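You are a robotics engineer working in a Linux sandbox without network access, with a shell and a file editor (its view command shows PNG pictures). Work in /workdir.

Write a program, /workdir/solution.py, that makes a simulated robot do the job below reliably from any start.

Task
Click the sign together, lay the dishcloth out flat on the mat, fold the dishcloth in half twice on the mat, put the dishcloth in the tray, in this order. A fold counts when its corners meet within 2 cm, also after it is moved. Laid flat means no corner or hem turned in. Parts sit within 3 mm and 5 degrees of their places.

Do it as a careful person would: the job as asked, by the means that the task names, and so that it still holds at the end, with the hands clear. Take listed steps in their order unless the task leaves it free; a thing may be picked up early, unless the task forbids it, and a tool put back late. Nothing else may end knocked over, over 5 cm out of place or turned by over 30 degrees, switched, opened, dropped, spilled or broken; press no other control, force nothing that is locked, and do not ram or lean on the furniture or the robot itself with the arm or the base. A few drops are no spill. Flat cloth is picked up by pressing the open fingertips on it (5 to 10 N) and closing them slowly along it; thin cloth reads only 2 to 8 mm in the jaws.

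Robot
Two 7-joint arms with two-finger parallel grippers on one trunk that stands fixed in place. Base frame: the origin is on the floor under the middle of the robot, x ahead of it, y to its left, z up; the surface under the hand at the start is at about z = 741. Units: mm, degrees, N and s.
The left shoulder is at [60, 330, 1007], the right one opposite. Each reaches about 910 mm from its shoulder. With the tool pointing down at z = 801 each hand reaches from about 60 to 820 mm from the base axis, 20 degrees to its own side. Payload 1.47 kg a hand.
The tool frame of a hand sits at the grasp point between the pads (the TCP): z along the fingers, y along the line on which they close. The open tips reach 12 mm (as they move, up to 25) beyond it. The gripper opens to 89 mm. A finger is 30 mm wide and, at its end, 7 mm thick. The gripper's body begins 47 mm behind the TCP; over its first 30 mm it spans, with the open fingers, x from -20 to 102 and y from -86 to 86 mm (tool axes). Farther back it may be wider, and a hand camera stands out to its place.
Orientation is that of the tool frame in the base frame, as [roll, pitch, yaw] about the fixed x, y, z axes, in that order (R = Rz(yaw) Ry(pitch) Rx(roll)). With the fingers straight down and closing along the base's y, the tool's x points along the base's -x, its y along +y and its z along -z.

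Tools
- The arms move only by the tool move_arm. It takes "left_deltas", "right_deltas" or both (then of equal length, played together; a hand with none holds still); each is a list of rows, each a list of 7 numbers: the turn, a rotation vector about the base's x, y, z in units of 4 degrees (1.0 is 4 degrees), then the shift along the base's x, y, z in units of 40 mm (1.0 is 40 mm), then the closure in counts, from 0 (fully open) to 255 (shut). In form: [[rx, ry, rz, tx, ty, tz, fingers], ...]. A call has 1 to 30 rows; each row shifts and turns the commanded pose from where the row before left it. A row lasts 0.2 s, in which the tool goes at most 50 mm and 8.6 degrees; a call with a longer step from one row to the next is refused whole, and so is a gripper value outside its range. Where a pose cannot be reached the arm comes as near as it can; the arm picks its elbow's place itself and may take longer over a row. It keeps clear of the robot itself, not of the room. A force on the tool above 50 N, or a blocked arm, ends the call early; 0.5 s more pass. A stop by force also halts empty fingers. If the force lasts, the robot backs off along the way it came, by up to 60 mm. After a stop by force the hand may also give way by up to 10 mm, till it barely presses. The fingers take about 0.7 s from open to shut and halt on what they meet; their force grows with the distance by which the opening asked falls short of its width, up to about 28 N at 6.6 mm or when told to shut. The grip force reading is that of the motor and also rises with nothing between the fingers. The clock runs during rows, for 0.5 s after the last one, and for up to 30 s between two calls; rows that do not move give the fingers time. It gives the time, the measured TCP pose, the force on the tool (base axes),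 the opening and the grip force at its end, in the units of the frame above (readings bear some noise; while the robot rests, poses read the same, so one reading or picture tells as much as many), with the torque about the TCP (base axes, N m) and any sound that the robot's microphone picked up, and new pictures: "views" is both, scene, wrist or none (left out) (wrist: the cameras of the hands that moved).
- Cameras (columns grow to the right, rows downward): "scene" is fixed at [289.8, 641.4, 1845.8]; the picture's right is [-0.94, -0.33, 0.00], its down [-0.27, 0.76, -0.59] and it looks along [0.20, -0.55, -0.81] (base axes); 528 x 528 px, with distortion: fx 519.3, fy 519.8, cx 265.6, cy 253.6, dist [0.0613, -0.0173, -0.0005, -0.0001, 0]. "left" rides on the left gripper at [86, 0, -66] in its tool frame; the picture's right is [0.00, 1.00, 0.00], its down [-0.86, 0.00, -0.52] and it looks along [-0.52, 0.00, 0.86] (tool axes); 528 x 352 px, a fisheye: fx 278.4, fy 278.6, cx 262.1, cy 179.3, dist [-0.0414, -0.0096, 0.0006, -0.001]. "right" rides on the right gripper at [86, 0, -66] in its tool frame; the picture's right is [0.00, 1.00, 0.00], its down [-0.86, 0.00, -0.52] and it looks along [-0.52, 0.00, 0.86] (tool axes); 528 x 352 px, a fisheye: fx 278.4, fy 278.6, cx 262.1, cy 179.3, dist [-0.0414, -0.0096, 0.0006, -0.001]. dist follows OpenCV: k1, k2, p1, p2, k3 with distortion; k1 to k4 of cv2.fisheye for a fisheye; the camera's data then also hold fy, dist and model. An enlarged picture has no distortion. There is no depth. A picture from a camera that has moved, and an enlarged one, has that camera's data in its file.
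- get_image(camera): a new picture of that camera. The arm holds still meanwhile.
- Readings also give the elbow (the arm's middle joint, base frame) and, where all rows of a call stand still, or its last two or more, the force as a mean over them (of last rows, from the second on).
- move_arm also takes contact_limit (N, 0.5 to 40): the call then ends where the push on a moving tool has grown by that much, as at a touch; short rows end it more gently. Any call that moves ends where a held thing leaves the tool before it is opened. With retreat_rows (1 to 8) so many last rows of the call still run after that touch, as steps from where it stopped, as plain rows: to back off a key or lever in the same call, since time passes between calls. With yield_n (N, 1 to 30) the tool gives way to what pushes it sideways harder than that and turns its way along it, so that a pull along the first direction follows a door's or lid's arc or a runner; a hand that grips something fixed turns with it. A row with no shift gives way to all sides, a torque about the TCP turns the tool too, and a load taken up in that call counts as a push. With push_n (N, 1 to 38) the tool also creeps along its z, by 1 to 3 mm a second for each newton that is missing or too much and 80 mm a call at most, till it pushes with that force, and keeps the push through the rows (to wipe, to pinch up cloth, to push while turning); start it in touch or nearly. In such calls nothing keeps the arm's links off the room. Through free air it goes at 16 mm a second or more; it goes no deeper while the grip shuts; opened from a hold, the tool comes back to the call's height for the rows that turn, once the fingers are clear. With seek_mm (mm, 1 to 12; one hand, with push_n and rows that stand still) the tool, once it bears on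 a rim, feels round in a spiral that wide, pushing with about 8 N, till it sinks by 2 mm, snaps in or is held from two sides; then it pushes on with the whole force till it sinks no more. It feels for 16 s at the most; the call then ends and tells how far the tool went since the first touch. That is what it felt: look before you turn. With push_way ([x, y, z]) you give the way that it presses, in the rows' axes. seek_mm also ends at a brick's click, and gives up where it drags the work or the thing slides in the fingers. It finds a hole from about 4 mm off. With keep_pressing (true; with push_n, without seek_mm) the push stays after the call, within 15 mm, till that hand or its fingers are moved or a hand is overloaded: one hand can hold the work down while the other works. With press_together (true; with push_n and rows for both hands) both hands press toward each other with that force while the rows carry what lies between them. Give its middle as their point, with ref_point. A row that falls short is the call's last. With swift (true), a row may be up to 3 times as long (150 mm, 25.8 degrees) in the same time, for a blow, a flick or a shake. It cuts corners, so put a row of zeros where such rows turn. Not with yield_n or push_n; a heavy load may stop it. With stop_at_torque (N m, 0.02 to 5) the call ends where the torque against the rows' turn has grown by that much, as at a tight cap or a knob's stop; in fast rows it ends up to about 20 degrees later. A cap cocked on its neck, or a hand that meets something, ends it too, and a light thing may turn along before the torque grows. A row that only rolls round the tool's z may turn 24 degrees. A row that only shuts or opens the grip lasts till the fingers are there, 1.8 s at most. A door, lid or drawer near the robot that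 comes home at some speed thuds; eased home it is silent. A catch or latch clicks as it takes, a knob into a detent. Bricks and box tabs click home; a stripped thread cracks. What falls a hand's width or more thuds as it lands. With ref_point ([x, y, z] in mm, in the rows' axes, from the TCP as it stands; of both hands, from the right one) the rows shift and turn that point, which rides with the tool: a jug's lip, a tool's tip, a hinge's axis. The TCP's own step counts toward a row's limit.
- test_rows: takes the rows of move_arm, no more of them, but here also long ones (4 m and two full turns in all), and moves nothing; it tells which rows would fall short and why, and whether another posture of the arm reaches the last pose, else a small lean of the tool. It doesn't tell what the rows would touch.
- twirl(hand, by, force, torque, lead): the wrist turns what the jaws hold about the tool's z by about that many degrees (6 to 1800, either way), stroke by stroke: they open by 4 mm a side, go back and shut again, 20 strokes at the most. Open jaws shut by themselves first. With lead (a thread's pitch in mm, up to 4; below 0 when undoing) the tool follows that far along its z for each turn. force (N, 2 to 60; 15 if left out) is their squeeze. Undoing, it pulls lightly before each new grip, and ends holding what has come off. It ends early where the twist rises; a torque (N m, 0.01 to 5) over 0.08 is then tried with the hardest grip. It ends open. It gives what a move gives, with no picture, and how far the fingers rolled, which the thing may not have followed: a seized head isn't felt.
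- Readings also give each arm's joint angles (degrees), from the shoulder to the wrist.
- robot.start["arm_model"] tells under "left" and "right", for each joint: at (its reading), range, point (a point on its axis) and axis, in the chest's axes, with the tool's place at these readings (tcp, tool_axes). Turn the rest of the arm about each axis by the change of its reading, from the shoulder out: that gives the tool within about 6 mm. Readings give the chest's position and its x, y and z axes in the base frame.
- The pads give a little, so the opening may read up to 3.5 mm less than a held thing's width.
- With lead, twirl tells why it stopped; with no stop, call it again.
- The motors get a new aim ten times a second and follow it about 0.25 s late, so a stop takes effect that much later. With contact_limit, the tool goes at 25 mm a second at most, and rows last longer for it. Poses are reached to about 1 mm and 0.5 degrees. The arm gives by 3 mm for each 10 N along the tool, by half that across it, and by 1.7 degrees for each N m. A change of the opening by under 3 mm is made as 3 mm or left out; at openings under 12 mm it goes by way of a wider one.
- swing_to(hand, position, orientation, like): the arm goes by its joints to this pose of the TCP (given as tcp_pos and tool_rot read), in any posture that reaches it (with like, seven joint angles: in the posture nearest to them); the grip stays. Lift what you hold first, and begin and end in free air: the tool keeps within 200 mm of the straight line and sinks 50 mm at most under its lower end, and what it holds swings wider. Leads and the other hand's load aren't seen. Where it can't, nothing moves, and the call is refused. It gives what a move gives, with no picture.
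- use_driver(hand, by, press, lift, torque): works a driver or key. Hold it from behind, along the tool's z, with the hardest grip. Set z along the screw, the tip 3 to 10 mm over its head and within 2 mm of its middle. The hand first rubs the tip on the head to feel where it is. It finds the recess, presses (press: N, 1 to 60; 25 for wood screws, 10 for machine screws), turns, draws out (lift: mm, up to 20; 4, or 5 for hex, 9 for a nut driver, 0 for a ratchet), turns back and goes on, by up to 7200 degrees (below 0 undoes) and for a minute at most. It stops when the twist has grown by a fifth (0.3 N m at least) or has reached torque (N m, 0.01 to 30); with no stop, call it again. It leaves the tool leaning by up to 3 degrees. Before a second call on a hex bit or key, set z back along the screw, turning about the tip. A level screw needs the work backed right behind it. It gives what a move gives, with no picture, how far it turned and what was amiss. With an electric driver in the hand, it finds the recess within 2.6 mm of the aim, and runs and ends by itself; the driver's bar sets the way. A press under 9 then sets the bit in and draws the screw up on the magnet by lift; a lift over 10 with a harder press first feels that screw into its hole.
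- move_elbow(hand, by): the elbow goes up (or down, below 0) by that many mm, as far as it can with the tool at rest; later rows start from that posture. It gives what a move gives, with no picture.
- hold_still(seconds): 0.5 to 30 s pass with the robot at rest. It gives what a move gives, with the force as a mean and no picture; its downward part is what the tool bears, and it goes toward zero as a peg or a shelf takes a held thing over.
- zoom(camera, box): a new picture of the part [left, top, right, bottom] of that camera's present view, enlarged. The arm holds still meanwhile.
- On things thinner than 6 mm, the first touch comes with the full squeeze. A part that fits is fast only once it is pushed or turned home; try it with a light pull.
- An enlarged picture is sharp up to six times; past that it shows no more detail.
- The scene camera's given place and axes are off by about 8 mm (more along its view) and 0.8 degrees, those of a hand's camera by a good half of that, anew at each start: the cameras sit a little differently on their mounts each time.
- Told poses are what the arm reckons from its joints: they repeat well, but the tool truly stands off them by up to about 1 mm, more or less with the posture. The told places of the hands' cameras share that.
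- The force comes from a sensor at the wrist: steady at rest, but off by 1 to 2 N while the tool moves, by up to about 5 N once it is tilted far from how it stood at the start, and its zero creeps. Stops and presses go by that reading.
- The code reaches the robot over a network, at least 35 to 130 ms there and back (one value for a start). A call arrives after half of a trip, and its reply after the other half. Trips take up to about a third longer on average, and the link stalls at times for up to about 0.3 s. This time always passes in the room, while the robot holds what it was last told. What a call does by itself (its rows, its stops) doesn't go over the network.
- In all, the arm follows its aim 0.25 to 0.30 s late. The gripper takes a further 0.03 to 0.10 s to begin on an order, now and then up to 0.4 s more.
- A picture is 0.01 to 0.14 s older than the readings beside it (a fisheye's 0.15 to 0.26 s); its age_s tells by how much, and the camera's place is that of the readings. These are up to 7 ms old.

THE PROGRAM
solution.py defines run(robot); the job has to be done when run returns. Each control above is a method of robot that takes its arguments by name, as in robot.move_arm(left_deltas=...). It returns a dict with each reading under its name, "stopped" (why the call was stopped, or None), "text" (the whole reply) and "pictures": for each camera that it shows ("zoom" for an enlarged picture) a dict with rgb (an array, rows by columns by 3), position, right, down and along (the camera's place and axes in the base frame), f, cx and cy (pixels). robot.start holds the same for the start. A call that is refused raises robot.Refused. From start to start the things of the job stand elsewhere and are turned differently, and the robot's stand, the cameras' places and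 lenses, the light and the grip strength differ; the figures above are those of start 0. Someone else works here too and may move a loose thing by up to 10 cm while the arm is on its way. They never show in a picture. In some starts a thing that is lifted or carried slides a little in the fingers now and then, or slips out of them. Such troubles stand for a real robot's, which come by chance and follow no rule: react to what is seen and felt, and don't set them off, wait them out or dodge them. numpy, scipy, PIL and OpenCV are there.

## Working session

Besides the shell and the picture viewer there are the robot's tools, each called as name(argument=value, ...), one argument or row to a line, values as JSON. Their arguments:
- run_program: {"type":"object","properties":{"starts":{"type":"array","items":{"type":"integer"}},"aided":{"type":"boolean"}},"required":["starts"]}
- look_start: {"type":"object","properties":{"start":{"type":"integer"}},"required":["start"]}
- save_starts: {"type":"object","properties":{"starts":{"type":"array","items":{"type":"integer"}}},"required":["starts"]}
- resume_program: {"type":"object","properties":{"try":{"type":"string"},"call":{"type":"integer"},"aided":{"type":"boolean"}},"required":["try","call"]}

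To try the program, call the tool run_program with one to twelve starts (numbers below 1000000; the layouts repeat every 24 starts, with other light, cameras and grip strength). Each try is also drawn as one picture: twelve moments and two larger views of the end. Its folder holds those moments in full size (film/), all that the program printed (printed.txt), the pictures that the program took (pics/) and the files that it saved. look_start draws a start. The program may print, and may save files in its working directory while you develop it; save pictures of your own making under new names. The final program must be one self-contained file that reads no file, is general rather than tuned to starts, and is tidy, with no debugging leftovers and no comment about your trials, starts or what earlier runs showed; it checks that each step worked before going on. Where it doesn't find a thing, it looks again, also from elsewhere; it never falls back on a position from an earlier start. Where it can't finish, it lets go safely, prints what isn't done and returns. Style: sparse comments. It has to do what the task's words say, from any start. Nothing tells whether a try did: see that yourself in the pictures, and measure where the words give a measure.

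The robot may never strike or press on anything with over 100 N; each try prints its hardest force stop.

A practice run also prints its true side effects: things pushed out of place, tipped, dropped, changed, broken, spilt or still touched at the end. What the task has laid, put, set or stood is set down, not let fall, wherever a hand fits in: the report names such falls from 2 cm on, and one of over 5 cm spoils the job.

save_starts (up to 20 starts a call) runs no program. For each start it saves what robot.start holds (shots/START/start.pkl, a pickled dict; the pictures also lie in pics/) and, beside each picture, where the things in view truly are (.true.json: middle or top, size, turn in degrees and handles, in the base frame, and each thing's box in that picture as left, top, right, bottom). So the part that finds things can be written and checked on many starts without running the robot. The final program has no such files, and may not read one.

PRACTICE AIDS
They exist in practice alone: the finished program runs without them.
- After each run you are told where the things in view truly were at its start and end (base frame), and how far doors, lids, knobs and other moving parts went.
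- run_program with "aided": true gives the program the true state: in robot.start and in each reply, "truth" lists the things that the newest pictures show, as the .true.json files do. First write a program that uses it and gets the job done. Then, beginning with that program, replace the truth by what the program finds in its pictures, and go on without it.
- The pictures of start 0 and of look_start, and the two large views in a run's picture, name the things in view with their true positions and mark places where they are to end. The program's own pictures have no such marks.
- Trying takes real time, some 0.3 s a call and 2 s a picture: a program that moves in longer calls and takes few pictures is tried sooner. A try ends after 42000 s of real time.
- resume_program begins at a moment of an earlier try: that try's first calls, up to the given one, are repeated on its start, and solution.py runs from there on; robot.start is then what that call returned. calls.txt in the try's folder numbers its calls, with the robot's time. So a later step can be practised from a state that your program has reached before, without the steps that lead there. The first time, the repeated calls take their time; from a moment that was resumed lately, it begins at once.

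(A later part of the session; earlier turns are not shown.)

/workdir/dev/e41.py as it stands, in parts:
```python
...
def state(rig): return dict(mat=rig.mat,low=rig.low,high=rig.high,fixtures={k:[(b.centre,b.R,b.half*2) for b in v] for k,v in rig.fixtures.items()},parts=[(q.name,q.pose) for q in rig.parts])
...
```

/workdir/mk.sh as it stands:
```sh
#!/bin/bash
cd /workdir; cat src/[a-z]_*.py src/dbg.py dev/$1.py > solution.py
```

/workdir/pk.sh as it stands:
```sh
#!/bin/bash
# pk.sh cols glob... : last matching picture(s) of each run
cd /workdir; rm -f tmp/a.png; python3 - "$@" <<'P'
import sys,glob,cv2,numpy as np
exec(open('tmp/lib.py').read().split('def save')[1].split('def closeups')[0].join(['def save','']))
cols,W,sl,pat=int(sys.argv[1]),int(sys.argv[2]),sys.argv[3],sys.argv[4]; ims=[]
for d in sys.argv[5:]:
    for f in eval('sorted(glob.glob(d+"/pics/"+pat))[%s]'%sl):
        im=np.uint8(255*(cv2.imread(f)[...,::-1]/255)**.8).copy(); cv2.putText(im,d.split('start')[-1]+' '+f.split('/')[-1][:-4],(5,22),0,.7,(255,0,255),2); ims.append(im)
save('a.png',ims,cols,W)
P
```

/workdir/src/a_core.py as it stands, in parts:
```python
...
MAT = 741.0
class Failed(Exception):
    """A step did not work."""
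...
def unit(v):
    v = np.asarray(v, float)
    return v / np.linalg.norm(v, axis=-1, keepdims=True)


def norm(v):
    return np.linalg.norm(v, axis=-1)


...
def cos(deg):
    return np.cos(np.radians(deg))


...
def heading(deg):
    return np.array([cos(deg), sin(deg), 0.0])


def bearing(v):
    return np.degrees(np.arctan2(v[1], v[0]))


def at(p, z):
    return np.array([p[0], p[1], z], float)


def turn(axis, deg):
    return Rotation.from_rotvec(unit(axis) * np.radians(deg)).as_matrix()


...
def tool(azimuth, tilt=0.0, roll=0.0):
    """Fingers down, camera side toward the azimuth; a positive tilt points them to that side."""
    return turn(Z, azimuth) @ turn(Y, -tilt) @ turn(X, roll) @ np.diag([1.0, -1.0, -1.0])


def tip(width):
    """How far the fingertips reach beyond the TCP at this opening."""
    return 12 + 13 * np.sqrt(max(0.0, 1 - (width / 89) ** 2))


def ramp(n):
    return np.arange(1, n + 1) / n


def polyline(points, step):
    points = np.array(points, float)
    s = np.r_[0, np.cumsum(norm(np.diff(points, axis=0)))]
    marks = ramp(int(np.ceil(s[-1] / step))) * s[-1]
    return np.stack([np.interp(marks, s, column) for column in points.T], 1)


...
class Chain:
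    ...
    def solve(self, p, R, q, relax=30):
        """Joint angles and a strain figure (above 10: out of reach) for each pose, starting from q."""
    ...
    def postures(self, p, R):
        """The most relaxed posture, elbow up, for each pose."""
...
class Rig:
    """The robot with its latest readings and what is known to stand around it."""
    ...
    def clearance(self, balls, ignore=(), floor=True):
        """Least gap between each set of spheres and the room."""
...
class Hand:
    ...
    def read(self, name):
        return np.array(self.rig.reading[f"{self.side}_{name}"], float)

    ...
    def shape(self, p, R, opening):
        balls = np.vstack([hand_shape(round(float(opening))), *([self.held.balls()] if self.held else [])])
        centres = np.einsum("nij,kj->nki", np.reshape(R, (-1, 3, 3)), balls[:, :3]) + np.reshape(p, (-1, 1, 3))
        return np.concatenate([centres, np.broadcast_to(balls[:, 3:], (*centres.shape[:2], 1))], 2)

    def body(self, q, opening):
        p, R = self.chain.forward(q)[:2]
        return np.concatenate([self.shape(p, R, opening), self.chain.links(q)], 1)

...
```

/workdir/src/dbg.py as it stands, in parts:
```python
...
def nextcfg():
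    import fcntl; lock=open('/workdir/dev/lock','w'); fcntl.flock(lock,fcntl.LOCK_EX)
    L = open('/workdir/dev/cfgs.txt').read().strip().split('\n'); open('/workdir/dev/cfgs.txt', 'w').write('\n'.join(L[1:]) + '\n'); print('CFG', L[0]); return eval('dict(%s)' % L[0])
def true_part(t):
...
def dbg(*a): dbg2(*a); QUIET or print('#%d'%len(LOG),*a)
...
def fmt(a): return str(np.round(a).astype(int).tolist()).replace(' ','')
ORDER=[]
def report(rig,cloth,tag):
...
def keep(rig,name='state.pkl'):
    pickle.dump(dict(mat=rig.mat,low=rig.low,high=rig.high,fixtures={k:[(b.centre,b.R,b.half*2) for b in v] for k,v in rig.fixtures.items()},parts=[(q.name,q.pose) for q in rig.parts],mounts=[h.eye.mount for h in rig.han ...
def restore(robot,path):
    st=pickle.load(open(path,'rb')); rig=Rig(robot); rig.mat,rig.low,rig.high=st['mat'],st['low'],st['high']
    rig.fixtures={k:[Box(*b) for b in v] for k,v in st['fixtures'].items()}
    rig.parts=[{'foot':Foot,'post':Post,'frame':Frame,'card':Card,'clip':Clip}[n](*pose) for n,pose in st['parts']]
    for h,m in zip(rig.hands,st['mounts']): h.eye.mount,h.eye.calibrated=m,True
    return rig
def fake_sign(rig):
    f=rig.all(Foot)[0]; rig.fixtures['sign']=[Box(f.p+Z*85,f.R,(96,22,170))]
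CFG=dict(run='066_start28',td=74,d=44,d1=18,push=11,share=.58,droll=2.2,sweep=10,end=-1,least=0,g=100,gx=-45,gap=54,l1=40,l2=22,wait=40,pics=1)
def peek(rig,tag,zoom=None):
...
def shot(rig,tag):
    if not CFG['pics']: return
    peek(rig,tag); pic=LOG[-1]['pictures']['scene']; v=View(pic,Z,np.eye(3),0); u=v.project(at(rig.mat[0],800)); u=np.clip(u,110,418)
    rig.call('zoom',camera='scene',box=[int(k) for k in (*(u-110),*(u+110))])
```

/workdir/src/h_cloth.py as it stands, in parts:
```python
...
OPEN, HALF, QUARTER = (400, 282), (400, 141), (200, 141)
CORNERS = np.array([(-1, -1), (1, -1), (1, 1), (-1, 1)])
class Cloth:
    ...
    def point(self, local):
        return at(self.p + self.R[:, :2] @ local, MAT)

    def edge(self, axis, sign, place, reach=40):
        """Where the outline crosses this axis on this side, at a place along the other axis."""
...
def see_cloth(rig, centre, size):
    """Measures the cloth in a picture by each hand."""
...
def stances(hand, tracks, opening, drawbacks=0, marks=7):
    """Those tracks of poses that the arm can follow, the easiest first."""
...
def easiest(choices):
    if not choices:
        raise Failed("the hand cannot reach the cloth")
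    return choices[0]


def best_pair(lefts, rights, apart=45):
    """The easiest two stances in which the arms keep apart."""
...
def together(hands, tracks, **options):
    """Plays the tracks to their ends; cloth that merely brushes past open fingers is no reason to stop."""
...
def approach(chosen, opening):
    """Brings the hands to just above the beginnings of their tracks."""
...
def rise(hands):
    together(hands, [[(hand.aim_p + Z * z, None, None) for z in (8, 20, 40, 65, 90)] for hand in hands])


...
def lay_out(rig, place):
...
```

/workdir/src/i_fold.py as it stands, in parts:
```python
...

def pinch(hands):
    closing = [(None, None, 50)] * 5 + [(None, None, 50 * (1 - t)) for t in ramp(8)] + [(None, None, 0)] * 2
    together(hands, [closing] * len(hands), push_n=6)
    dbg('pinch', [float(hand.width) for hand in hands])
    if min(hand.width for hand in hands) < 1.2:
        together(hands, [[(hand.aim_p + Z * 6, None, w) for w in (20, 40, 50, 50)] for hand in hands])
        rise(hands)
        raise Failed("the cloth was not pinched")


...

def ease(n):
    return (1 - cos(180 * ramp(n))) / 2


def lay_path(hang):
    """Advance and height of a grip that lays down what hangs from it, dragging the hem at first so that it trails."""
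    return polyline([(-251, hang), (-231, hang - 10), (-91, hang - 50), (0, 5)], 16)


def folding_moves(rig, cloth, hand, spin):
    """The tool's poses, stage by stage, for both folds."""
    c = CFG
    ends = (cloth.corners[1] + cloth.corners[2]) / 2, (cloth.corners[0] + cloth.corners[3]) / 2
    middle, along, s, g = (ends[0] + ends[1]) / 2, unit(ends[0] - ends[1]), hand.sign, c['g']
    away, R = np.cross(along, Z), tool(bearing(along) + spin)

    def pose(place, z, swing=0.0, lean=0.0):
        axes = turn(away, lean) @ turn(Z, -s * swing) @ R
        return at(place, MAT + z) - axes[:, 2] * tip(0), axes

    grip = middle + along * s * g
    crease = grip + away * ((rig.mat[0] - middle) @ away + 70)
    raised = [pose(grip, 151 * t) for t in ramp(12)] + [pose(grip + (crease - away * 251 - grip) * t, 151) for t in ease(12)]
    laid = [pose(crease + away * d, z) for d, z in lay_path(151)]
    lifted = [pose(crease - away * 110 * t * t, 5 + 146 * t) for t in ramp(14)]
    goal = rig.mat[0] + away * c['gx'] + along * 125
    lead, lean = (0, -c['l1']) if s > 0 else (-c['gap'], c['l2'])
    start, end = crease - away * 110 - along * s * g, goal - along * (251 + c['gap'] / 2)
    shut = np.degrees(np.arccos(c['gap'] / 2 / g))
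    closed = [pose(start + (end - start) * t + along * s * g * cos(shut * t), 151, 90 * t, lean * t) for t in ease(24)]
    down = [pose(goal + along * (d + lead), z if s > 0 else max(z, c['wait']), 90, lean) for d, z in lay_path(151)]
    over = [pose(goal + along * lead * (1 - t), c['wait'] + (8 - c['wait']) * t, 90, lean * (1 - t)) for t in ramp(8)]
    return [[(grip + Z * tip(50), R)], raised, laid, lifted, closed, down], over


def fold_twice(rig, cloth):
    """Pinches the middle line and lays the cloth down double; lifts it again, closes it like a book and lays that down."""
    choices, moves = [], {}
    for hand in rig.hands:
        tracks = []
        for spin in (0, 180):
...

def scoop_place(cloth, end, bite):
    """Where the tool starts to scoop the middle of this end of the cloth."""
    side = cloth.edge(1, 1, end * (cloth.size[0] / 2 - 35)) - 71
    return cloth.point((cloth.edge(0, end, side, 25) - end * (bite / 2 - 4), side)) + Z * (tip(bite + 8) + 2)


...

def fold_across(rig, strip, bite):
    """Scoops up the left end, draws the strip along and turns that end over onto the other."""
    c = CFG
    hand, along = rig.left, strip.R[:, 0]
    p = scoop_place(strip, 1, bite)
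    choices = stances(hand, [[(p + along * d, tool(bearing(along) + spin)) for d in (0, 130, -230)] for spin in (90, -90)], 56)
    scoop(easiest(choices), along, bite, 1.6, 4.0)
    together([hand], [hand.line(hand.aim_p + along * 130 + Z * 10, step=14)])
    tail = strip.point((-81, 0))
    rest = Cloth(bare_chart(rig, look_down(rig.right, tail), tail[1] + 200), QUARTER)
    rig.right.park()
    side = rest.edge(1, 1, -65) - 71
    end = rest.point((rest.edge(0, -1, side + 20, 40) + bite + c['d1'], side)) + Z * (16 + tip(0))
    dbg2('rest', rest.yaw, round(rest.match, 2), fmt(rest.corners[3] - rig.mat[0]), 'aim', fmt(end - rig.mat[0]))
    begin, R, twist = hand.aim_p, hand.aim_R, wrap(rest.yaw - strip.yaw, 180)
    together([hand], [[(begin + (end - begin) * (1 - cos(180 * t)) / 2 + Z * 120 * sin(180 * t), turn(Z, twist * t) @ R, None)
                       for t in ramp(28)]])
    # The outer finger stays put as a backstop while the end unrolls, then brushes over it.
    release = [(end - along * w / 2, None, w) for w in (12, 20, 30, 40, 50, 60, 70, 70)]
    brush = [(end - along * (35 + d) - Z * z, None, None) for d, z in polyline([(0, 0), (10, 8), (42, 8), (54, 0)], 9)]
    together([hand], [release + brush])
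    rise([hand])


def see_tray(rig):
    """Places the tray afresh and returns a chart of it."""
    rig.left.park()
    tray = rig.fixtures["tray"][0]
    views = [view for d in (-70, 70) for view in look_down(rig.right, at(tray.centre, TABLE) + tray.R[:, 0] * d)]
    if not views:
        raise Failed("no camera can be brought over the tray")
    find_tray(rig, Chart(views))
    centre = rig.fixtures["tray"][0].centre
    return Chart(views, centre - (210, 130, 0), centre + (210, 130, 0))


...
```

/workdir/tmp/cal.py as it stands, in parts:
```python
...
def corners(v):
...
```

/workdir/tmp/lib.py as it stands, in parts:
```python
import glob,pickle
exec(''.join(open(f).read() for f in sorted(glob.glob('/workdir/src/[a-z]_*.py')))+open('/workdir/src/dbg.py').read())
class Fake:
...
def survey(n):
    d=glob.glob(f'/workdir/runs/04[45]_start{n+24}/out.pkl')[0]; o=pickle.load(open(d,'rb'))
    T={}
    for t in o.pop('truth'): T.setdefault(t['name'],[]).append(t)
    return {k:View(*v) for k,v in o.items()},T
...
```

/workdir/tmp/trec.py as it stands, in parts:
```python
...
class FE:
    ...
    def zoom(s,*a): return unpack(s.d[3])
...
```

```bash
cd /workdir; cp src/i_fold.py tmp/i_fold_book.py; python3 - <<'E'
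s=open('src/i_fold.py').read()
a=s.index('def pinch(hands)'); b=s.index('def scoop_place')
new='''def ease(n):
    return (1 - cos(180 * ramp(n))) / 2


def fold_path(shift, way, hang):
    """Offsets of a grip that lifts the cloth till it hangs, then lays it down, dragging the hem at first so that it trails."""
    lay = [shift + way * d + Z * z for d, z in polyline([(-hang - 100, hang), (-hang - 80, hang - 10), (60 - hang, hang - 50), (0, 4)], 16)]
    top = shift - way * (hang + 100)
    return [Z * hang * t for t in ramp(hang // 12)] + [top * t + Z * hang for t in ease(12)] + [top + Z * hang] * 3 + lay


def pinch(hands, least, opening):
    closing = [(None, None, opening)] * 5 + [(None, None, opening * (1 - t)) for t in ramp(8)] + [(None, None, 0)] * 2
    together(hands, [closing] * len(hands), push_n=CFG['pp'], push_way=[0, 0, -1])
    dbg('pinch', [float(hand.width) for hand in hands])
    if min(hand.width for hand in hands) < least:
        together(hands, [[(hand.aim_p + Z * 6, None, w) for w in (20, 40, 50, 50)] for hand in hands])
        rise(hands)
        raise Failed("the cloth was not pinched")


def fold(rig, pair, way, least, opening=50):
    """Pinches the two ends of a middle line, lifts the cloth till it hangs double and lays it down this way."""
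    hands = approach(pair, opening)
    pinch(hands, least, opening)
    if CFG['pics'] and opening != 50.01:
        n = 18
        together(hands, [[(p, R, None) for p, R in stance.track[1:n]] for stance in pair]); shot(rig, 'up'); dbg('w', [float(hand.width) for hand in hands])
        together(hands, [[(p, R, None) for p, R in stance.track[n:]] for stance in pair]); shot(rig, 'down')
    else:
        together(hands, [[(p, R, None) for p, R in stance.track[1:]] for stance in pair])
    together(hands, [[(hand.aim_p + way * w / 2, None, w) for w in (10, 20, 30, 40, 50, 50)] for hand in hands])
    rise(hands)


def fold_lengthwise(rig, cloth):
    """Leaves the lower layer a little proud, for the second fold to take hold of."""
    ends = (cloth.corners[1] + cloth.corners[2]) / 2, (cloth.corners[0] + cloth.corners[3]) / 2
    along = unit(ends[0] - ends[1])
    away = np.cross(along, Z)
    path = fold_path(away * ((rig.mat[0] - (ends[0] + ends[1]) / 2) @ away + CFG['fx']), away, 151)
    choices = []
    for hand, end in zip(rig.hands, ends):
        p = end - along * hand.sign * 22 - away * CFG['off'] + Z * tip(50)
        choices.append(stances(hand, [[(p + d, tool(bearing(along) + spin)) for d in (0, *path)] for spin in (0, 180)], 50))
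    fold(rig, best_pair(*choices), away, 1.2, 50.01)


def fold_across(rig, strip):
    """One hand takes the crease, the other the lower layer's margin, which carries the upper layer with it."""
    c = CFG
    middle = ((strip.corners.mean(0) - strip.p) @ strip.R)[0]
    way = strip.R[:, 0] * c['dir']
    path = fold_path(way * ((rig.mat[0] - strip.point((middle, 0))) @ way + c['fy']), way, 210)
    choices = {}
    for side, lean, inset in ((1, c['ln'], c['inn']), (-1, c['lf'], c['inf'])):
        R = tool(bearing(strip.R[:, 1] * side), -lean)
        p = strip.point((middle, strip.edge(1, side, middle) - side * inset)) - R @ (15, 0, tip(c['o2']))
        for hand in rig.hands:
            choices[hand.sign, side] = stances(hand, [[(p + d, R) for d in (0, *path)]], c['o2'], marks=12)
    dbg({k: [float(s.cost.round(1)) for s in v] for k, v in choices.items()})
    pairs = []
    for side in (1, -1):
        with contextlib.suppress(Failed):
            pairs.append(best_pair(choices[1, side], choices[-1, -side], 10))
    fold(rig, easiest(sorted(pairs, key=lambda pair: pair[0].cost + pair[1].cost)), way, c['least2'], c['o2'])


'''
s=s[:a]+new+s[b:]
a=s.index('def fold_across(rig, strip, bite)'); b=s.index('def see_tray')
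s=s[:a]+s[b:]
open('src/i_fold.py','w').write(s)
s=open('src/dbg.py').read()
s=s.replace("g=100,gx=-45,gap=54,l1=40,l2=22,wait=40,pics=1","pics=1,pp=6,fx=40,off=6,dir=-1,fy=90,ln=12,lf=12,inn=5,inf=8,o2=50,least2=0")
open('src/dbg.py','w').write(s)
E
cat > dev/e57.py <<'E'
def run(robot):
    global QUIET,CAP; QUIET=True; c=CFG; c.update(nextcfg())
    if c.get('run'): rig=restore(robot,'/workdir/runs/%s/state.pkl'%c['run'])
    else: rig=Rig(robot); survey(rig); fake_sign(rig); keep(rig)
    try:
        if c.get('stage',0)<1:
            cloth=lay_out(rig,rig.mat[0]+Y*(0 if c.get('run') else 350)); QUIET=False; dbg('flat'); ORDER[:]=[]
            fold_lengthwise(rig,cloth); dbg('folded')
        QUIET=False
        strip=see_cloth(rig,rig.mat[0]+X*(c['fx']-45),HALF); report(rig,strip,'strip')
        if c['pics']: rig.right.eye.zoom(strip.point((0,40)),200)
        fold_across(rig,strip)
        q=see_cloth(rig,rig.mat[0]+(c['fx']-45,0,0),QUARTER); report(rig,q,'quarter'); rig.right.eye.zoom(q.p,300)
    except Failed as why: print('FAILED',why)
E
./mk.sh e57; cat tmp/t_book.py; cat tmp/lib.py | head -60
```

```text
exec(open('/workdir/tmp/lib.py').read())
class C: pass
for n in range(72,84):
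    rig=restore(Fake(n%24),f'/workdir/runs/101_start{n}/state.pkl'); M=rig.mat[0]
    c=C(); c.corners=np.array([M+turn(Z,90)@(*(k*np.array(OPEN)/2),0) for k in CORNERS]); ch=[]
    for hand in rig.hands: ch.append(stances(hand,[sum(folding_moves(rig,c,hand,spin)[0],[]) for spin in (0,180)],20,marks=24))
    try: r=[float(s.cost.round(1)) for s in best_pair(*ch,0)]
    except Failed: r='FAIL'
    print(n,fmt(M[:2]),[[float(s.cost.round(1)) for s in k] for k in ch],r)
import glob,pickle
exec(''.join(open(f).read() for f in sorted(glob.glob('/workdir/src/[a-z]_*.py')))+open('/workdir/src/dbg.py').read())
class Fake:
    def __init__(s,n): s.start=pickle.load(open(f'/workdir/shots/{n}/start.pkl','rb'))
def survey(n):
    d=glob.glob(f'/workdir/runs/04[45]_start{n+24}/out.pkl')[0]; o=pickle.load(open(d,'rb'))
    T={}
    for t in o.pop('truth'): T.setdefault(t['name'],[]).append(t)
    return {k:View(*v) for k,v in o.items()},T
def save(name,ims,cols,W=1600):
    ims=[np.clip(i,0,255).astype(np.uint8) for i in ims]; ims=[cv2.cvtColor(i,cv2.COLOR_GRAY2RGB) if i.ndim==2 else i for i in ims]
    h=max(i.shape[0] for i in ims); w=max(i.shape[1] for i in ims); out=np.zeros((h*((len(ims)+cols-1)//cols),w*cols,3),np.uint8)
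    for k,i in enumerate(ims): out[h*(k//cols):,w*(k%cols):][:i.shape[0],:i.shape[1]]=i
    if out.shape[1]>W: out=cv2.resize(out,(W,out.shape[0]*W//out.shape[1]),interpolation=cv2.INTER_AREA)
    cv2.imwrite('/workdir/tmp/'+name,out[...,::-1])
def closeups(n):
    o=pickle.load(open(f'/workdir/runs/046_start{n}/out.pkl','rb')); return {k:View(*v) for k,v in o.items()}
def overlay(v,pieces,hidden=None,g=.6,sp=1.5):
    im=(255*(v.rgb/255)**g).astype(np.uint8).copy()
    pts,nr=outline(v,pieces,hidden or [],sp)
    for u in v.project(pts): cv2.circle(im,tuple((u*8).round().astype(int).tolist()),9,(255,255,0),-1,shift=3)
    return im
def dark(v): return -np.log(cv2.GaussianBlur(v.rgb[...,2],(0,0),.8)+12)
import json
def picview(f,mount,width=89):
    j=json.load(open(f[:-3]+'json')); pic={k:(np.array(v) if not isinstance(v,str) else v) for k,v in j.items()}; pic['rgb']=cv2.imread(f)[...,::-1]
    A=np.array([j[k] for k in ('right','down','along')]); R=A.T@np.array([[0,1,0],[-cos(31.1),0,-sin(31.1)],[-sin(31.1),0,cos(31.1)]])
    return View(pic,pic['position']-R@[86,0,-66],R,width,np.array(mount))
def unpack(t):
    pic=dict(t[0]); pic['rgb']=cv2.imdecode(pic['rgb'],1); return View(pic,*t[1:])
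KINDS={'foot':Foot,'post':Post,'frame':Frame,'card':Card,'clip':Clip}
def dataset(pat='runs/06[01]_start*/data.pkl'):
    for f in sorted(glob.glob(pat)):
        o=pickle.load(open(f,'rb')); rig=Rig(Fake(0)); st=o['state']; rig.mat,rig.low,rig.high=st['mat'],st['low'],st['high']
        rig.fixtures={k:[Box(*b) for b in v] for k,v in st['fixtures'].items()}
        rig.parts=[KINDS[n](*pose) for n,pose in st['parts'] if n!='post']+[true_part(t) for t in o['truth'].get('sign post',[])]
        yield int(f.split('start')[1].split('/')[0]),rig,o
```

```bash
cd /workdir; cat > tmp/t_f2.py <<'E'
exec(open('/workdir/tmp/lib.py').read())
class C(Cloth):
    def __init__(s,p): s.p=p; s.yaw=90; s.size=np.array(HALF,float); s.corners=np.array([s.point(k*s.size/2) for k in CORNERS])
    def edge(s,axis,sign,place,reach=0): return sign*s.size[axis]/2
def fold(rig,pair,*a): print('  pair',[(float(s.cost.round(1)),fmt(s.track[0][0]-rig.mat[0])) for s in pair])
import sys; CFG.update(eval('dict(%s)'%(sys.argv[1] if len(sys.argv)>1 else '')))
for n in range(72,84):
    rig=restore(Fake(n%24),f'/workdir/runs/101_start{n}/state.pkl'); M=rig.mat[0]; print(n,fmt(M[:2]),end=' ')
    try: fold_across(rig,C(M+X*(CFG['fx']-45)))
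    except Failed as e: print('  FAIL',e)
E
cd tmp; python3 t_f2.py
```

```text
72 [490,-98] #0 {(1, 1): [0.7], (-1, 1): [2.0], (1, -1): [], (-1, -1): []}
  FAIL the hand cannot reach the cloth
73 [490,2] #0 {(1, 1): [1.7], (-1, 1): [0.8], (1, -1): [0.1], (-1, -1): []}
  FAIL the hand cannot reach the cloth
74 [492,-100] #0 {(1, 1): [0.7], (-1, 1): [2.0], (1, -1): [], (-1, -1): []}
  FAIL the hand cannot reach the cloth
75 [440,-146] #0 {(1, 1): [0.6], (-1, 1): [4.6], (1, -1): [], (-1, -1): [0.1]}
  FAIL the hand cannot reach the cloth
76 [438,-148] #0 {(1, 1): [0.6], (-1, 1): [4.8], (1, -1): [], (-1, -1): [0.1]}
  FAIL the hand cannot reach the cloth
77 [440,-48] #0 {(1, 1): [0.8], (-1, 1): [1.9], (1, -1): [0.1], (-1, -1): []}
  FAIL the hand cannot reach the cloth
78 [440,54] #0 {(1, 1): [3.5], (-1, 1): [0.6], (1, -1): [0.1], (-1, -1): []}
  FAIL the hand cannot reach the cloth
79 [390,-48] #0 {(1, 1): [0.7], (-1, 1): [2.8], (1, -1): [0.1], (-1, -1): [0.4]}
  pair [(0.7, '[-61,0,25]'), (0.4, '[48,0,25]')]
80 [440,2] #0 {(1, 1): [1.0], (-1, 1): [1.1], (1, -1): [0.1], (-1, -1): []}
  FAIL the hand cannot reach the cloth
81 [440,-148] #0 {(1, 1): [6.6], (-1, 1): [10.7], (1, -1): [], (-1, -1): []}
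  FAIL the hand cannot reach the cloth
82 [490,-48] #0 {(1, 1): [0.8], (-1, 1): [1.3], (1, -1): [0.7], (-1, -1): []}
  FAIL the hand cannot reach the cloth
83 [440,52] #0 {(1, 1): [3.3], (-1, 1): [0.6], (1, -1): [0.1], (-1, -1): []}
  FAIL the hand cannot reach the cloth
```

```bash
cd /workdir/tmp; cat > t_f2b.py <<'E'
exec(open('/workdir/tmp/lib.py').read())
import sys; CFG.update(eval('dict(%s)'%(sys.argv[1] if len(sys.argv)>1 else ''))); c=CFG
for n in range(72,84):
    rig=restore(Fake(n%24),f'/workdir/runs/101_start{n}/state.pkl'); M=rig.mat[0]; print(n,fmt(M[:2]),list(rig.fixtures) if n==72 else '')
    if 'sign' not in rig.fixtures: fake_sign(rig)
    way=Y*c['dir']; path=fold_path(way*c['fy'],way,210); S={}
    for side,lean,inset in ((1,c['ln'],c['inn']),(-1,c['lf'],c['inf'])):
        R=tool(bearing(-X*side),-lean); p=M+X*(c['fx']-45)-X*side*(70-inset)-R@(15,0,tip(50))
        for hand in rig.hands:
            tr=[p+d for d in (0,*path)][::6]; q,w=hand.chain.postures(tr[0]+Z*60,R); B=[];W=[]
            for t in tr: q,s=hand.chain.solve(t[None],R[None],q,relax=6); B.append(hand.body(q,50)[0]); W.append(s[0])
            B=np.array(B); g=rig.clearance(B,floor=False); S[hand.sign,side]=B
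            print('   ',hand.side,side,'strain %.1f gap %.0f at %d/%d'%(max(W),g.min(),g.argmin(),len(g)),end=';')
    for side in (1,-1):
        a,b=S[1,side],S[-1,-side]; a,b=a[:,a[0,:,3]>10],b[:,b[0,:,3]>10]
        D=(norm(a[:,:,None,:3]-b[:,None,:,:3])-a[:,:,None,3]-b[:,None,:,3]); i=np.unravel_index(D.argmin(),D.shape)
        print('\n      left side',side,'apart %.0f'%D.min(),i[0],i[1]-a.shape[1],i[2]-b.shape[1],end='')
    print()
E
python3 t_f2b.py
```

```text
72 [490,-98] ['leaflet', 'carton', 'tray', 'block']
    left 1 strain 0.7 gap 196 at 9/10;    right 1 strain 0.9 gap 196 at 9/10;    left -1 strain 5.8 gap 58 at 8/10;    right -1 strain 493.0 gap 32 at 7/10;
      left side 1 apart -54 9 -56 -5
      left side -1 apart -6 5 -3 -11
73 [490,2] 
    left 1 strain 1.7 gap 126 at 9/10;    right 1 strain 0.6 gap 126 at 9/10;    left -1 strain 0.0 gap 56 at 8/10;    right -1 strain 505.6 gap 6 at 9/10;
      left side 1 apart -63 5 -44 -1
      left side -1 apart -25 5 -3 -11
74 [492,-100] 
    left 1 strain 0.7 gap 81 at 9/10;    right 1 strain 0.9 gap 81 at 9/10;    left -1 strain 10.0 gap 57 at 8/10;    right -1 strain 493.2 gap 31 at 7/10;
      left side 1 apart -54 9 -56 -5
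      left side -1 apart -6 5 -3 -11
75 [440,-146] 
    left 1 strain 0.6 gap 96 at 9/10;    right 1 strain 2.2 gap 96 at 9/10;    left -1 strain 4.7 gap 57 at 0/10;    right -1 strain 0.1 gap 57 at 0/10;
      left side 1 apart -2 3 -11 -3
      left side -1 apart 14 5 -3 -11
76 [438,-148] 
    left 1 strain 0.6 gap 162 at 9/10;    right 1 strain 2.3 gap 162 at 9/10;    left -1 strain 4.9 gap 59 at 8/10;    right -1 strain 0.1 gap 59 at 8/10;
      left side 1 apart -2 3 -11 -3
      left side -1 apart 15 5 -3 -11
77 [440,-48] 
    left 1 strain 0.8 gap 195 at 9/10;    right 1 strain 0.7 gap 195 at 9/10;    left -1 strain 0.1 gap 56 at 8/10;    right -1 strain 121.9 gap 56 at 8/10;
      left side 1 apart 21 3 -11 -3
      left side -1 apart -8 5 -3 -11
78 [440,54] 
    left 1 strain 3.4 gap 182 at 9/10;    right 1 strain 0.6 gap 182 at 9/10;    left -1 strain 0.0 gap 55 at 0/10;    right -1 strain 189.2 gap 55 at 0/10;
      left side 1 apart 28 5 -42 -25
      left side -1 apart -27 5 -3 -11
79 [390,-48] 
    left 1 strain 0.7 gap 105 at 9/10;    right 1 strain 0.9 gap 105 at 9/10;    left -1 strain 0.1 gap 57 at 8/10;    right -1 strain 0.4 gap 57 at 8/10;
      left side 1 apart 29 3 -11 -2
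      left side -1 apart -2 5 -3 -11
80 [440,2] 
    left 1 strain 1.0 gap 164 at 9/10;    right 1 strain 0.6 gap 164 at 9/10;    left -1 strain 0.1 gap 57 at 0/10;    right -1 strain 495.0 gap 33 at 9/10;
      left side 1 apart -22 9 -79 -5
      left side -1 apart -19 5 -3 -11
81 [440,-148] 
    left 1 strain 0.6 gap 7 at 0/10;    right 1 strain 2.2 gap 7 at 0/10;    left -1 strain 6.0 gap 12 at 0/10;    right -1 strain 0.1 gap 12 at 0/10;
      left side 1 apart -2 3 -11 -3
      left side -1 apart 14 5 -3 -11
82 [490,-48] 
    left 1 strain 0.8 gap 158 at 9/10;    right 1 strain 0.7 gap 158 at 9/10;    left -1 strain 0.1 gap 57 at 8/10;    right -1 strain 161.8 gap 57 at 8/10;
      left side 1 apart 10 3 -11 -3
      left side -1 apart -16 5 -3 -11
83 [440,52] 
    left 1 strain 3.3 gap 142 at 9/10;    right 1 strain 0.5 gap 142 at 9/10;    left -1 strain 0.0 gap 57 at 8/10;    right -1 strain 184.9 gap 57 at 8/10;
      left side 1 apart 38 3 -11 -2
      left side -1 apart -27 5 -3 -11
```

```bash
cd /workdir; python3 - <<'E'
s=open('src/i_fold.py').read()
a=s.index('def fold_path'); b=s.index('def pinch(')
s=s[:a]+'''def fold_track(p, R, middle, goal, way, hang, twist=0.0):
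    """Lifts the cloth till it hangs, turns it about its middle and lays it down, dragging the hem at first so that it trails."""
    lay = polyline([(-hang - 100, hang), (-hang - 80, hang - 10), (60 - hang, hang - 50), (0, 4)], 16)
    top = goal - way * (hang + 100)
    moves = [(middle + Z * hang * t, 0) for t in (0, *ramp(hang // 12))]
    moves += [(middle + (top - middle) * t + Z * hang, twist * t) for t in (*ease(12 + hang // 200 * 12), 1, 1, 1)]
    moves += [(goal + way * d + Z * z, twist) for d, z in lay]
    return [(centre + turn(Z, angle) @ (p - middle), turn(Z, angle) @ R) for centre, angle in moves]


'''+s[b:]
a=s.index('def fold_lengthwise'); b=s.index('def scoop_place')
s=s[:a]+'''def fold_lengthwise(rig, cloth):
    """Leaves the lower layer a little proud, for the second fold to take hold of."""
    ends = (cloth.corners[1] + cloth.corners[2]) / 2, (cloth.corners[0] + cloth.corners[3]) / 2
    middle, along = (ends[0] + ends[1]) / 2, unit(ends[0] - ends[1])
    away = np.cross(along, Z)
    goal = middle + away * ((rig.mat[0] - middle) @ away + CFG['fx'])
    choices = []
    for hand, end in zip(rig.hands, ends):
        p = end - along * hand.sign * 22 - away * CFG['off'] + Z * tip(50)
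        choices.append(stances(hand, [fold_track(p, tool(bearing(along) + spin), middle, goal, away, 151) for spin in (0, 180)], 50))
    fold(rig, best_pair(*choices), away, 1.2, 50.01)


def fold_across(rig, strip):
    """One hand takes the crease, the other the lower layer's margin, which carries the upper layer with it."""
    c = CFG
    half = ((strip.corners.mean(0) - strip.p) @ strip.R)[0]
    grips = []
    for side, lean, inset in ((1, c['ln'], c['inn']), (-1, c['lf'], c['inf'])):
        R = tool(bearing(strip.R[:, 1] * side), -lean)
        grips.append((strip.point((half, strip.edge(1, side, half) - side * inset)) - R @ (15, 0, tip(c['o2'])), R))
    pairs = []
    for order, twist in ((grips, -strip.yaw), (grips[::-1], 180 - strip.yaw)):
        choices = [stances(hand, [fold_track(*grip, strip.point((half, 0)), rig.mat[0] + (c['qx'], c['qy'], 0), X, 210, twist)], c['o2'], marks=16)
                   for hand, grip in zip(rig.hands, order)]
        with contextlib.suppress(Failed):
            pairs.append(best_pair(*choices, c['apart']))
    fold(rig, easiest(sorted(pairs, key=lambda pair: pair[0].cost + pair[1].cost)), X, c['least2'], c['o2'])


'''+s[b:]
open('src/i_fold.py','w').write(s)
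s=open('src/dbg.py').read()
s=s.replace("dir=-1,fy=90,","qx=100,qy=-50,apart=10,")
open('src/dbg.py','w').write(s)
E
cd tmp; cat > t_f2b.py <<'E'
exec(open('/workdir/tmp/lib.py').read())
import sys; CFG.update(eval('dict(%s)'%(sys.argv[1] if len(sys.argv)>1 else ''))); c=CFG; yaw=c.get('yaw',90)
for n in range(72,84):
    rig=restore(Fake(n%24),f'/workdir/runs/101_start{n}/state.pkl'); M=rig.mat[0]; print(n,fmt(M[:2]),end='')
    if 'sign' not in rig.fixtures: fake_sign(rig)
    mid=M+X*(c['fx']-65); G=[]; A=heading(yaw+90)
    for side,lean,inset in ((1,c['ln'],c['inn']),(-1,c['lf'],c['inf'])):
        R=tool(bearing(A*side),-lean); G.append((mid+A*side*(70-inset)-R@(15,0,tip(50)),R))
    for order,tw in ((G,-yaw),(G[::-1],180-yaw)):
        S=[]; print('  | left','near' if order is G else 'far',end=' ')
        for hand,g in zip(rig.hands,order):
            tr=fold_track(*g,mid,M+(c['qx'],c['qy'],0),X,210,tw)[::4]; q,w=hand.chain.postures(tr[0][0]+Z*60,tr[0][1]); B=[];W=[]
            for t,R in tr: q,s=hand.chain.solve(t[None],R[None],q,relax=6); B.append(hand.body(q,50)[0]); W.append(s[0])
            B=np.array(B); g=rig.clearance(B,floor=False); S.append(B)
            print('st %.1f@%d gap %.0f@%d'%(max(W),np.argmax(W),g.min(),g.argmin()),end='; ')
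        a,b=S; a,b=a[:,a[0,:,3]>10],b[:,b[0,:,3]>10]
        D=(norm(a[:,:,None,:3]-b[:,None,:,:3])-a[:,:,None,3]-b[:,None,:,3]); i=np.unravel_index(D.argmin(),D.shape)
        print('apart %.0f'%D.min(),i[0],i[1]-a.shape[1],i[2]-b.shape[1],end='')
    print()
E
python3 t_f2b.py fx=60
```

```text
72 [490,-98]  | left near st 278.8@12 gap 60@17; st 0.4@11 gap 58@1; apart 1 4 -11 -3  | left far st 3.0@4 gap 58@1; st 269.0@17 gap 68@13; apart 36 10 -25 -23
73 [490,2]  | left near st 221.9@17 gap 60@17; st 0.6@11 gap 36@17; apart 21 4 -11 -3  | left far st 0.7@11 gap 56@0; st 239.8@17 gap 46@17; apart 20 4 -3 -11
74 [492,-100]  | left near st 278.5@12 gap 61@17; st 0.4@11 gap 16@17; apart 0 4 -11 -3  | left far st 4.5@4 gap 57@0; st 270.5@17 gap 23@17; apart 35 10 -25 -23
75 [440,-146]  | left near st 244.1@12 gap 59@17; st 0.9@11 gap 32@17; apart -0 4 -11 -3  | left far st 1.3@4 gap 57@0; st 711.3@17 gap 45@16; apart 29 10 -25 -25
76 [438,-148]  | left near st 242.6@12 gap 60@17; st 0.9@11 gap 59@1; apart -0 4 -11 -3  | left far st 1.3@4 gap 59@1; st 586.3@17 gap 52@17; apart 28 10 -25 -25
77 [440,-48]  | left near st 315.9@14 gap 58@17; st 0.7@11 gap 56@1; apart 21 4 -11 -3  | left far st 0.8@11 gap 56@1; st 236.0@17 gap 58@15; apart 37 4 -2 -11
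78 [440,54]  | left near st 209.5@17 gap 59@17; st 0.7@11 gap 55@0; apart 38 4 -11 -2  | left far st 0.7@11 gap 55@0; st 207.8@17 gap 49@14; apart 20 4 -3 -11
79 [390,-48]  | left near st 303.0@14 gap 58@17; st 1.4@11 gap 27@17; apart 29 4 -11 -2  | left far st 1.4@11 gap 57@0; st 220.1@17 gap 31@17; apart 39 13 -25 -23
80 [440,2]  | left near st 199.5@17 gap 60@17; st 0.6@11 gap 57@0; apart 30 4 -11 -2  | left far st 0.7@11 gap 57@0; st 220.6@17 gap 50@15; apart 29 4 -2 -11
81 [440,-148]  | left near st 243.1@12 gap 7@0; st 0.9@11 gap 12@0; apart -1 4 -11 -3  | left far st 1.6@4 gap 12@0; st 683.2@17 gap 7@0; apart 29 10 -25 -25
82 [490,-48]  | left near st 219.0@17 gap 60@17; st 0.5@11 gap 57@1; apart 11 4 -11 -3  | left far st 0.7@11 gap 57@1; st 253.3@17 gap 78@17; apart 30 4 -3 -11
83 [440,52]  | left near st 209.0@17 gap 59@17; st 0.7@11 gap 55@17; apart 37 4 -11 -2  | left far st 0.7@11 gap 57@0; st 208.2@17 gap 53@14; apart 20 4 -3 -11
```

```bash
cd /workdir; python3 - <<'E'
s=open('src/i_fold.py').read()
a=s.index('    pairs = []\n'); b=s.index('def scoop_place')
s=s[:a]+'''    middle = strip.point((half, 0))
    for twist, reach, sense, near in itertools.product((0, 15, 30), (100, 130, 60), (-1, 1), (1, 0)):
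        way = turn(Z, twist * (2 * near - 1)) @ strip.R[:, 0] * sense
        goal = at((middle[0], rig.mat[0][1]), MAT) + way * reach
        with contextlib.suppress(Failed):
            pair = best_pair(*(stances(hand, [fold_track(*grips[near != i], middle, goal, way, 210, twist * (2 * near - 1))], c['o2'], marks=16)
                               for i, hand in enumerate(rig.hands)), c['apart'])
            break
    else:
        raise Failed("the hands cannot reach the cloth")
    dbg('way', twist, reach, sense, near)
    fold(rig, pair, way, c['least2'], c['o2'])
    return goal - way * 100


'''+s[b:]
s=s.replace("ease(12 + hang // 200 * 12)","ease(14)")
open('src/i_fold.py','w').write(s)
s=open('src/dbg.py').read()
s=s.replace("fx=40,","fx=60,").replace("qx=100,qy=-50,","")
open('src/dbg.py','w').write(s)
s=open('dev/e57.py').read()
s=s.replace("        fold_across(rig,strip)\n        q=see_cloth(rig,rig.mat[0]+(c['fx']-45,0,0),QUARTER)","        q=see_cloth(rig,fold_across(rig,strip),QUARTER)").replace("c['fx']-45","c['fx']-60")
open('dev/e57.py','w').write(s)
E
cd tmp; sed -i "s/CFG\['fx'\]-45/CFG['fx']-60/; s/M=rig.mat\[0\];/M=rig.mat[0]; fake_sign(rig);/" t_f2.py; time python3 t_f2.py
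```

```text
72 [490,-98] #0 way 15 60 -1 1
  pair [(3.0, '[53,0,25]'), (4.5, '[-56,0,25]')]
73 [490,2] #0 way 15 100 -1 1
  pair [(0.1, '[53,0,25]'), (1.3, '[-56,0,25]')]
74 [492,-100] #0 way 15 60 -1 1
  pair [(4.6, '[53,0,25]'), (4.8, '[-56,0,25]')]
75 [440,-146]   FAIL the hands cannot reach the cloth
76 [438,-148]   FAIL the hands cannot reach the cloth
77 [440,-48] #0 way 0 130 -1 0
  pair [(0.7, '[-56,0,25]'), (1.1, '[53,0,25]')]
78 [440,54] #0 way 0 130 1 1
  pair [(0.6, '[53,0,25]'), (0.7, '[-56,0,25]')]
79 [390,-48] #0 way 0 100 -1 0
  pair [(0.7, '[-56,0,25]'), (0.2, '[53,0,25]')]
80 [440,2] #0 way 15 100 -1 1
  pair [(0.1, '[53,0,25]'), (1.7, '[-56,0,25]')]
81 [440,-148]   FAIL the hands cannot reach the cloth
82 [490,-48] #0 way 15 100 -1 1
  pair [(2.2, '[53,0,25]'), (3.7, '[-56,0,25]')]
83 [440,52] #0 way 0 130 1 1
  pair [(0.7, '[53,0,25]'), (0.7, '[-56,0,25]')]
real	0m31.315s
user	0m31.328s
sys	0m0.152s
```

```bash
cd /workdir; ./mk.sh e57; echo "run='103_start106'" > dev/cfgs.txt
```

```text
(no output)
```

resume_program(
  try="103_start106",
  call=131,
  aided=true,
)

```text
start 106: the program ran to its end; ended at 338 s after 72 calls; force stops 0; side effects: none; picture: runs/105_start106/film.png
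truly, at the start (base frame, mm): card frame middle [700.0, -240.0, 768.0], turned -79.0 degrees; offer card middle [743.0, 162.0, 778.0], turned -100.0 degrees; header clip middle [721.0, 269.0, 755.0], turned -3.0 degrees; sign post middle [676.0, -98.0, 750.0], turned -20.0 degrees; sign post middle [767.0, -70.0, 749.0], turned 109.0 degrees; dishcloth middle [461.0, 312.0, 740.0], its own corners [[267.0, 431.0, 698.0], [274.0, 153.0, 736.0], [673.0, 198.0, 741.0], [637.0, 477.0, 741.0]], 100% lying open; mat top [490.0, -50.0, 741.0], turned -90.0 degrees; show tray top [592.0, -472.0, 744.0], turned -91.0 degrees
truly, at the end (base frame, mm): card frame middle [700.0, -240.0, 768.0], turned -79.0 degrees; offer card middle [743.0, 162.0, 778.0], turned -100.0 degrees; header clip middle [721.0, 269.0, 755.0], turned -3.0 degrees; sign post middle [676.0, -98.0, 750.0], turned -20.0 degrees; sign post middle [767.0, -70.0, 749.0], turned 109.0 degrees; dishcloth middle [495.0, -69.0, 746.0], its own corners [[403.0, -1.0, 743.0], [406.0, 14.0, 744.0], [411.0, 19.0, 745.0], [427.0, 13.0, 747.0]], 29% lying open; mat top [490.0, -50.0, 741.0], turned -90.0 degrees; show tray top [592.0, -472.0, 744.0], turned -91.0 degrees
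CFG run='103_start106'
#13 flat
#22 pinch [2.3, 2.3]
#26 folded
#37 strip m0.98 a1.06 yaw 90 top-bottom [-5,6,1] [32,8,2]
#38 way 15 100 -1 1
#50 pinch [8.4, 6.1]
#52 up [[-74,3,28],[-72,5,19],[-59,14,19],[-49,11,33]] spread 28
#53 w [3.0, 3.0]
#56 down [[-83,45,2],[-79,64,2],[-74,68,2],[-58,63,6]] spread 31
#71 quarter m1.00 a1.13 yaw 102 L2,3,4-L1 [[-14,6,-1],[-6,-20,3],[4,-6,1]] SPREAD 28
```

```bash
cd /workdir; rm -f tmp/a.png; ./pk.sh 2 1400 ":" "*_zoom.png" runs/105_start106; cat runs/105_start106/log.txt
```

```text
#13 open [[-153,-200,1],[128,-204,1],[138,198,1],[-140,203,1]]
#13 open m0.94 a0.98 yaw 88 at [-4,6] warp 4 err 4
#13 flat
#22 pinch [2.3, 2.3]
#26 folded
#37 strip [[-73,-197,2],[-68,-203,1],[-78,197,1],[-46,205,3]]
#37 strip m0.98 a1.06 yaw 90 top-bottom [-5,6,1] [32,8,2]
#38 way 15 100 -1 1
#50 pinch [8.4, 6.1]
#52 up [[-74,3,28],[-72,5,19],[-59,14,19],[-49,11,33]] spread 28
#53 w [3.0, 3.0]
#56 down [[-83,45,2],[-79,64,2],[-74,68,2],[-58,63,6]] spread 31
#71 quarter [[-87,47,2],[-84,62,3],[-79,67,4],[-63,61,6]]
#71 quarter m1.00 a1.13 yaw 102 L2,3,4-L1 [[-14,6,-1],[-6,-20,3],[4,-6,1]] SPREAD 28
```

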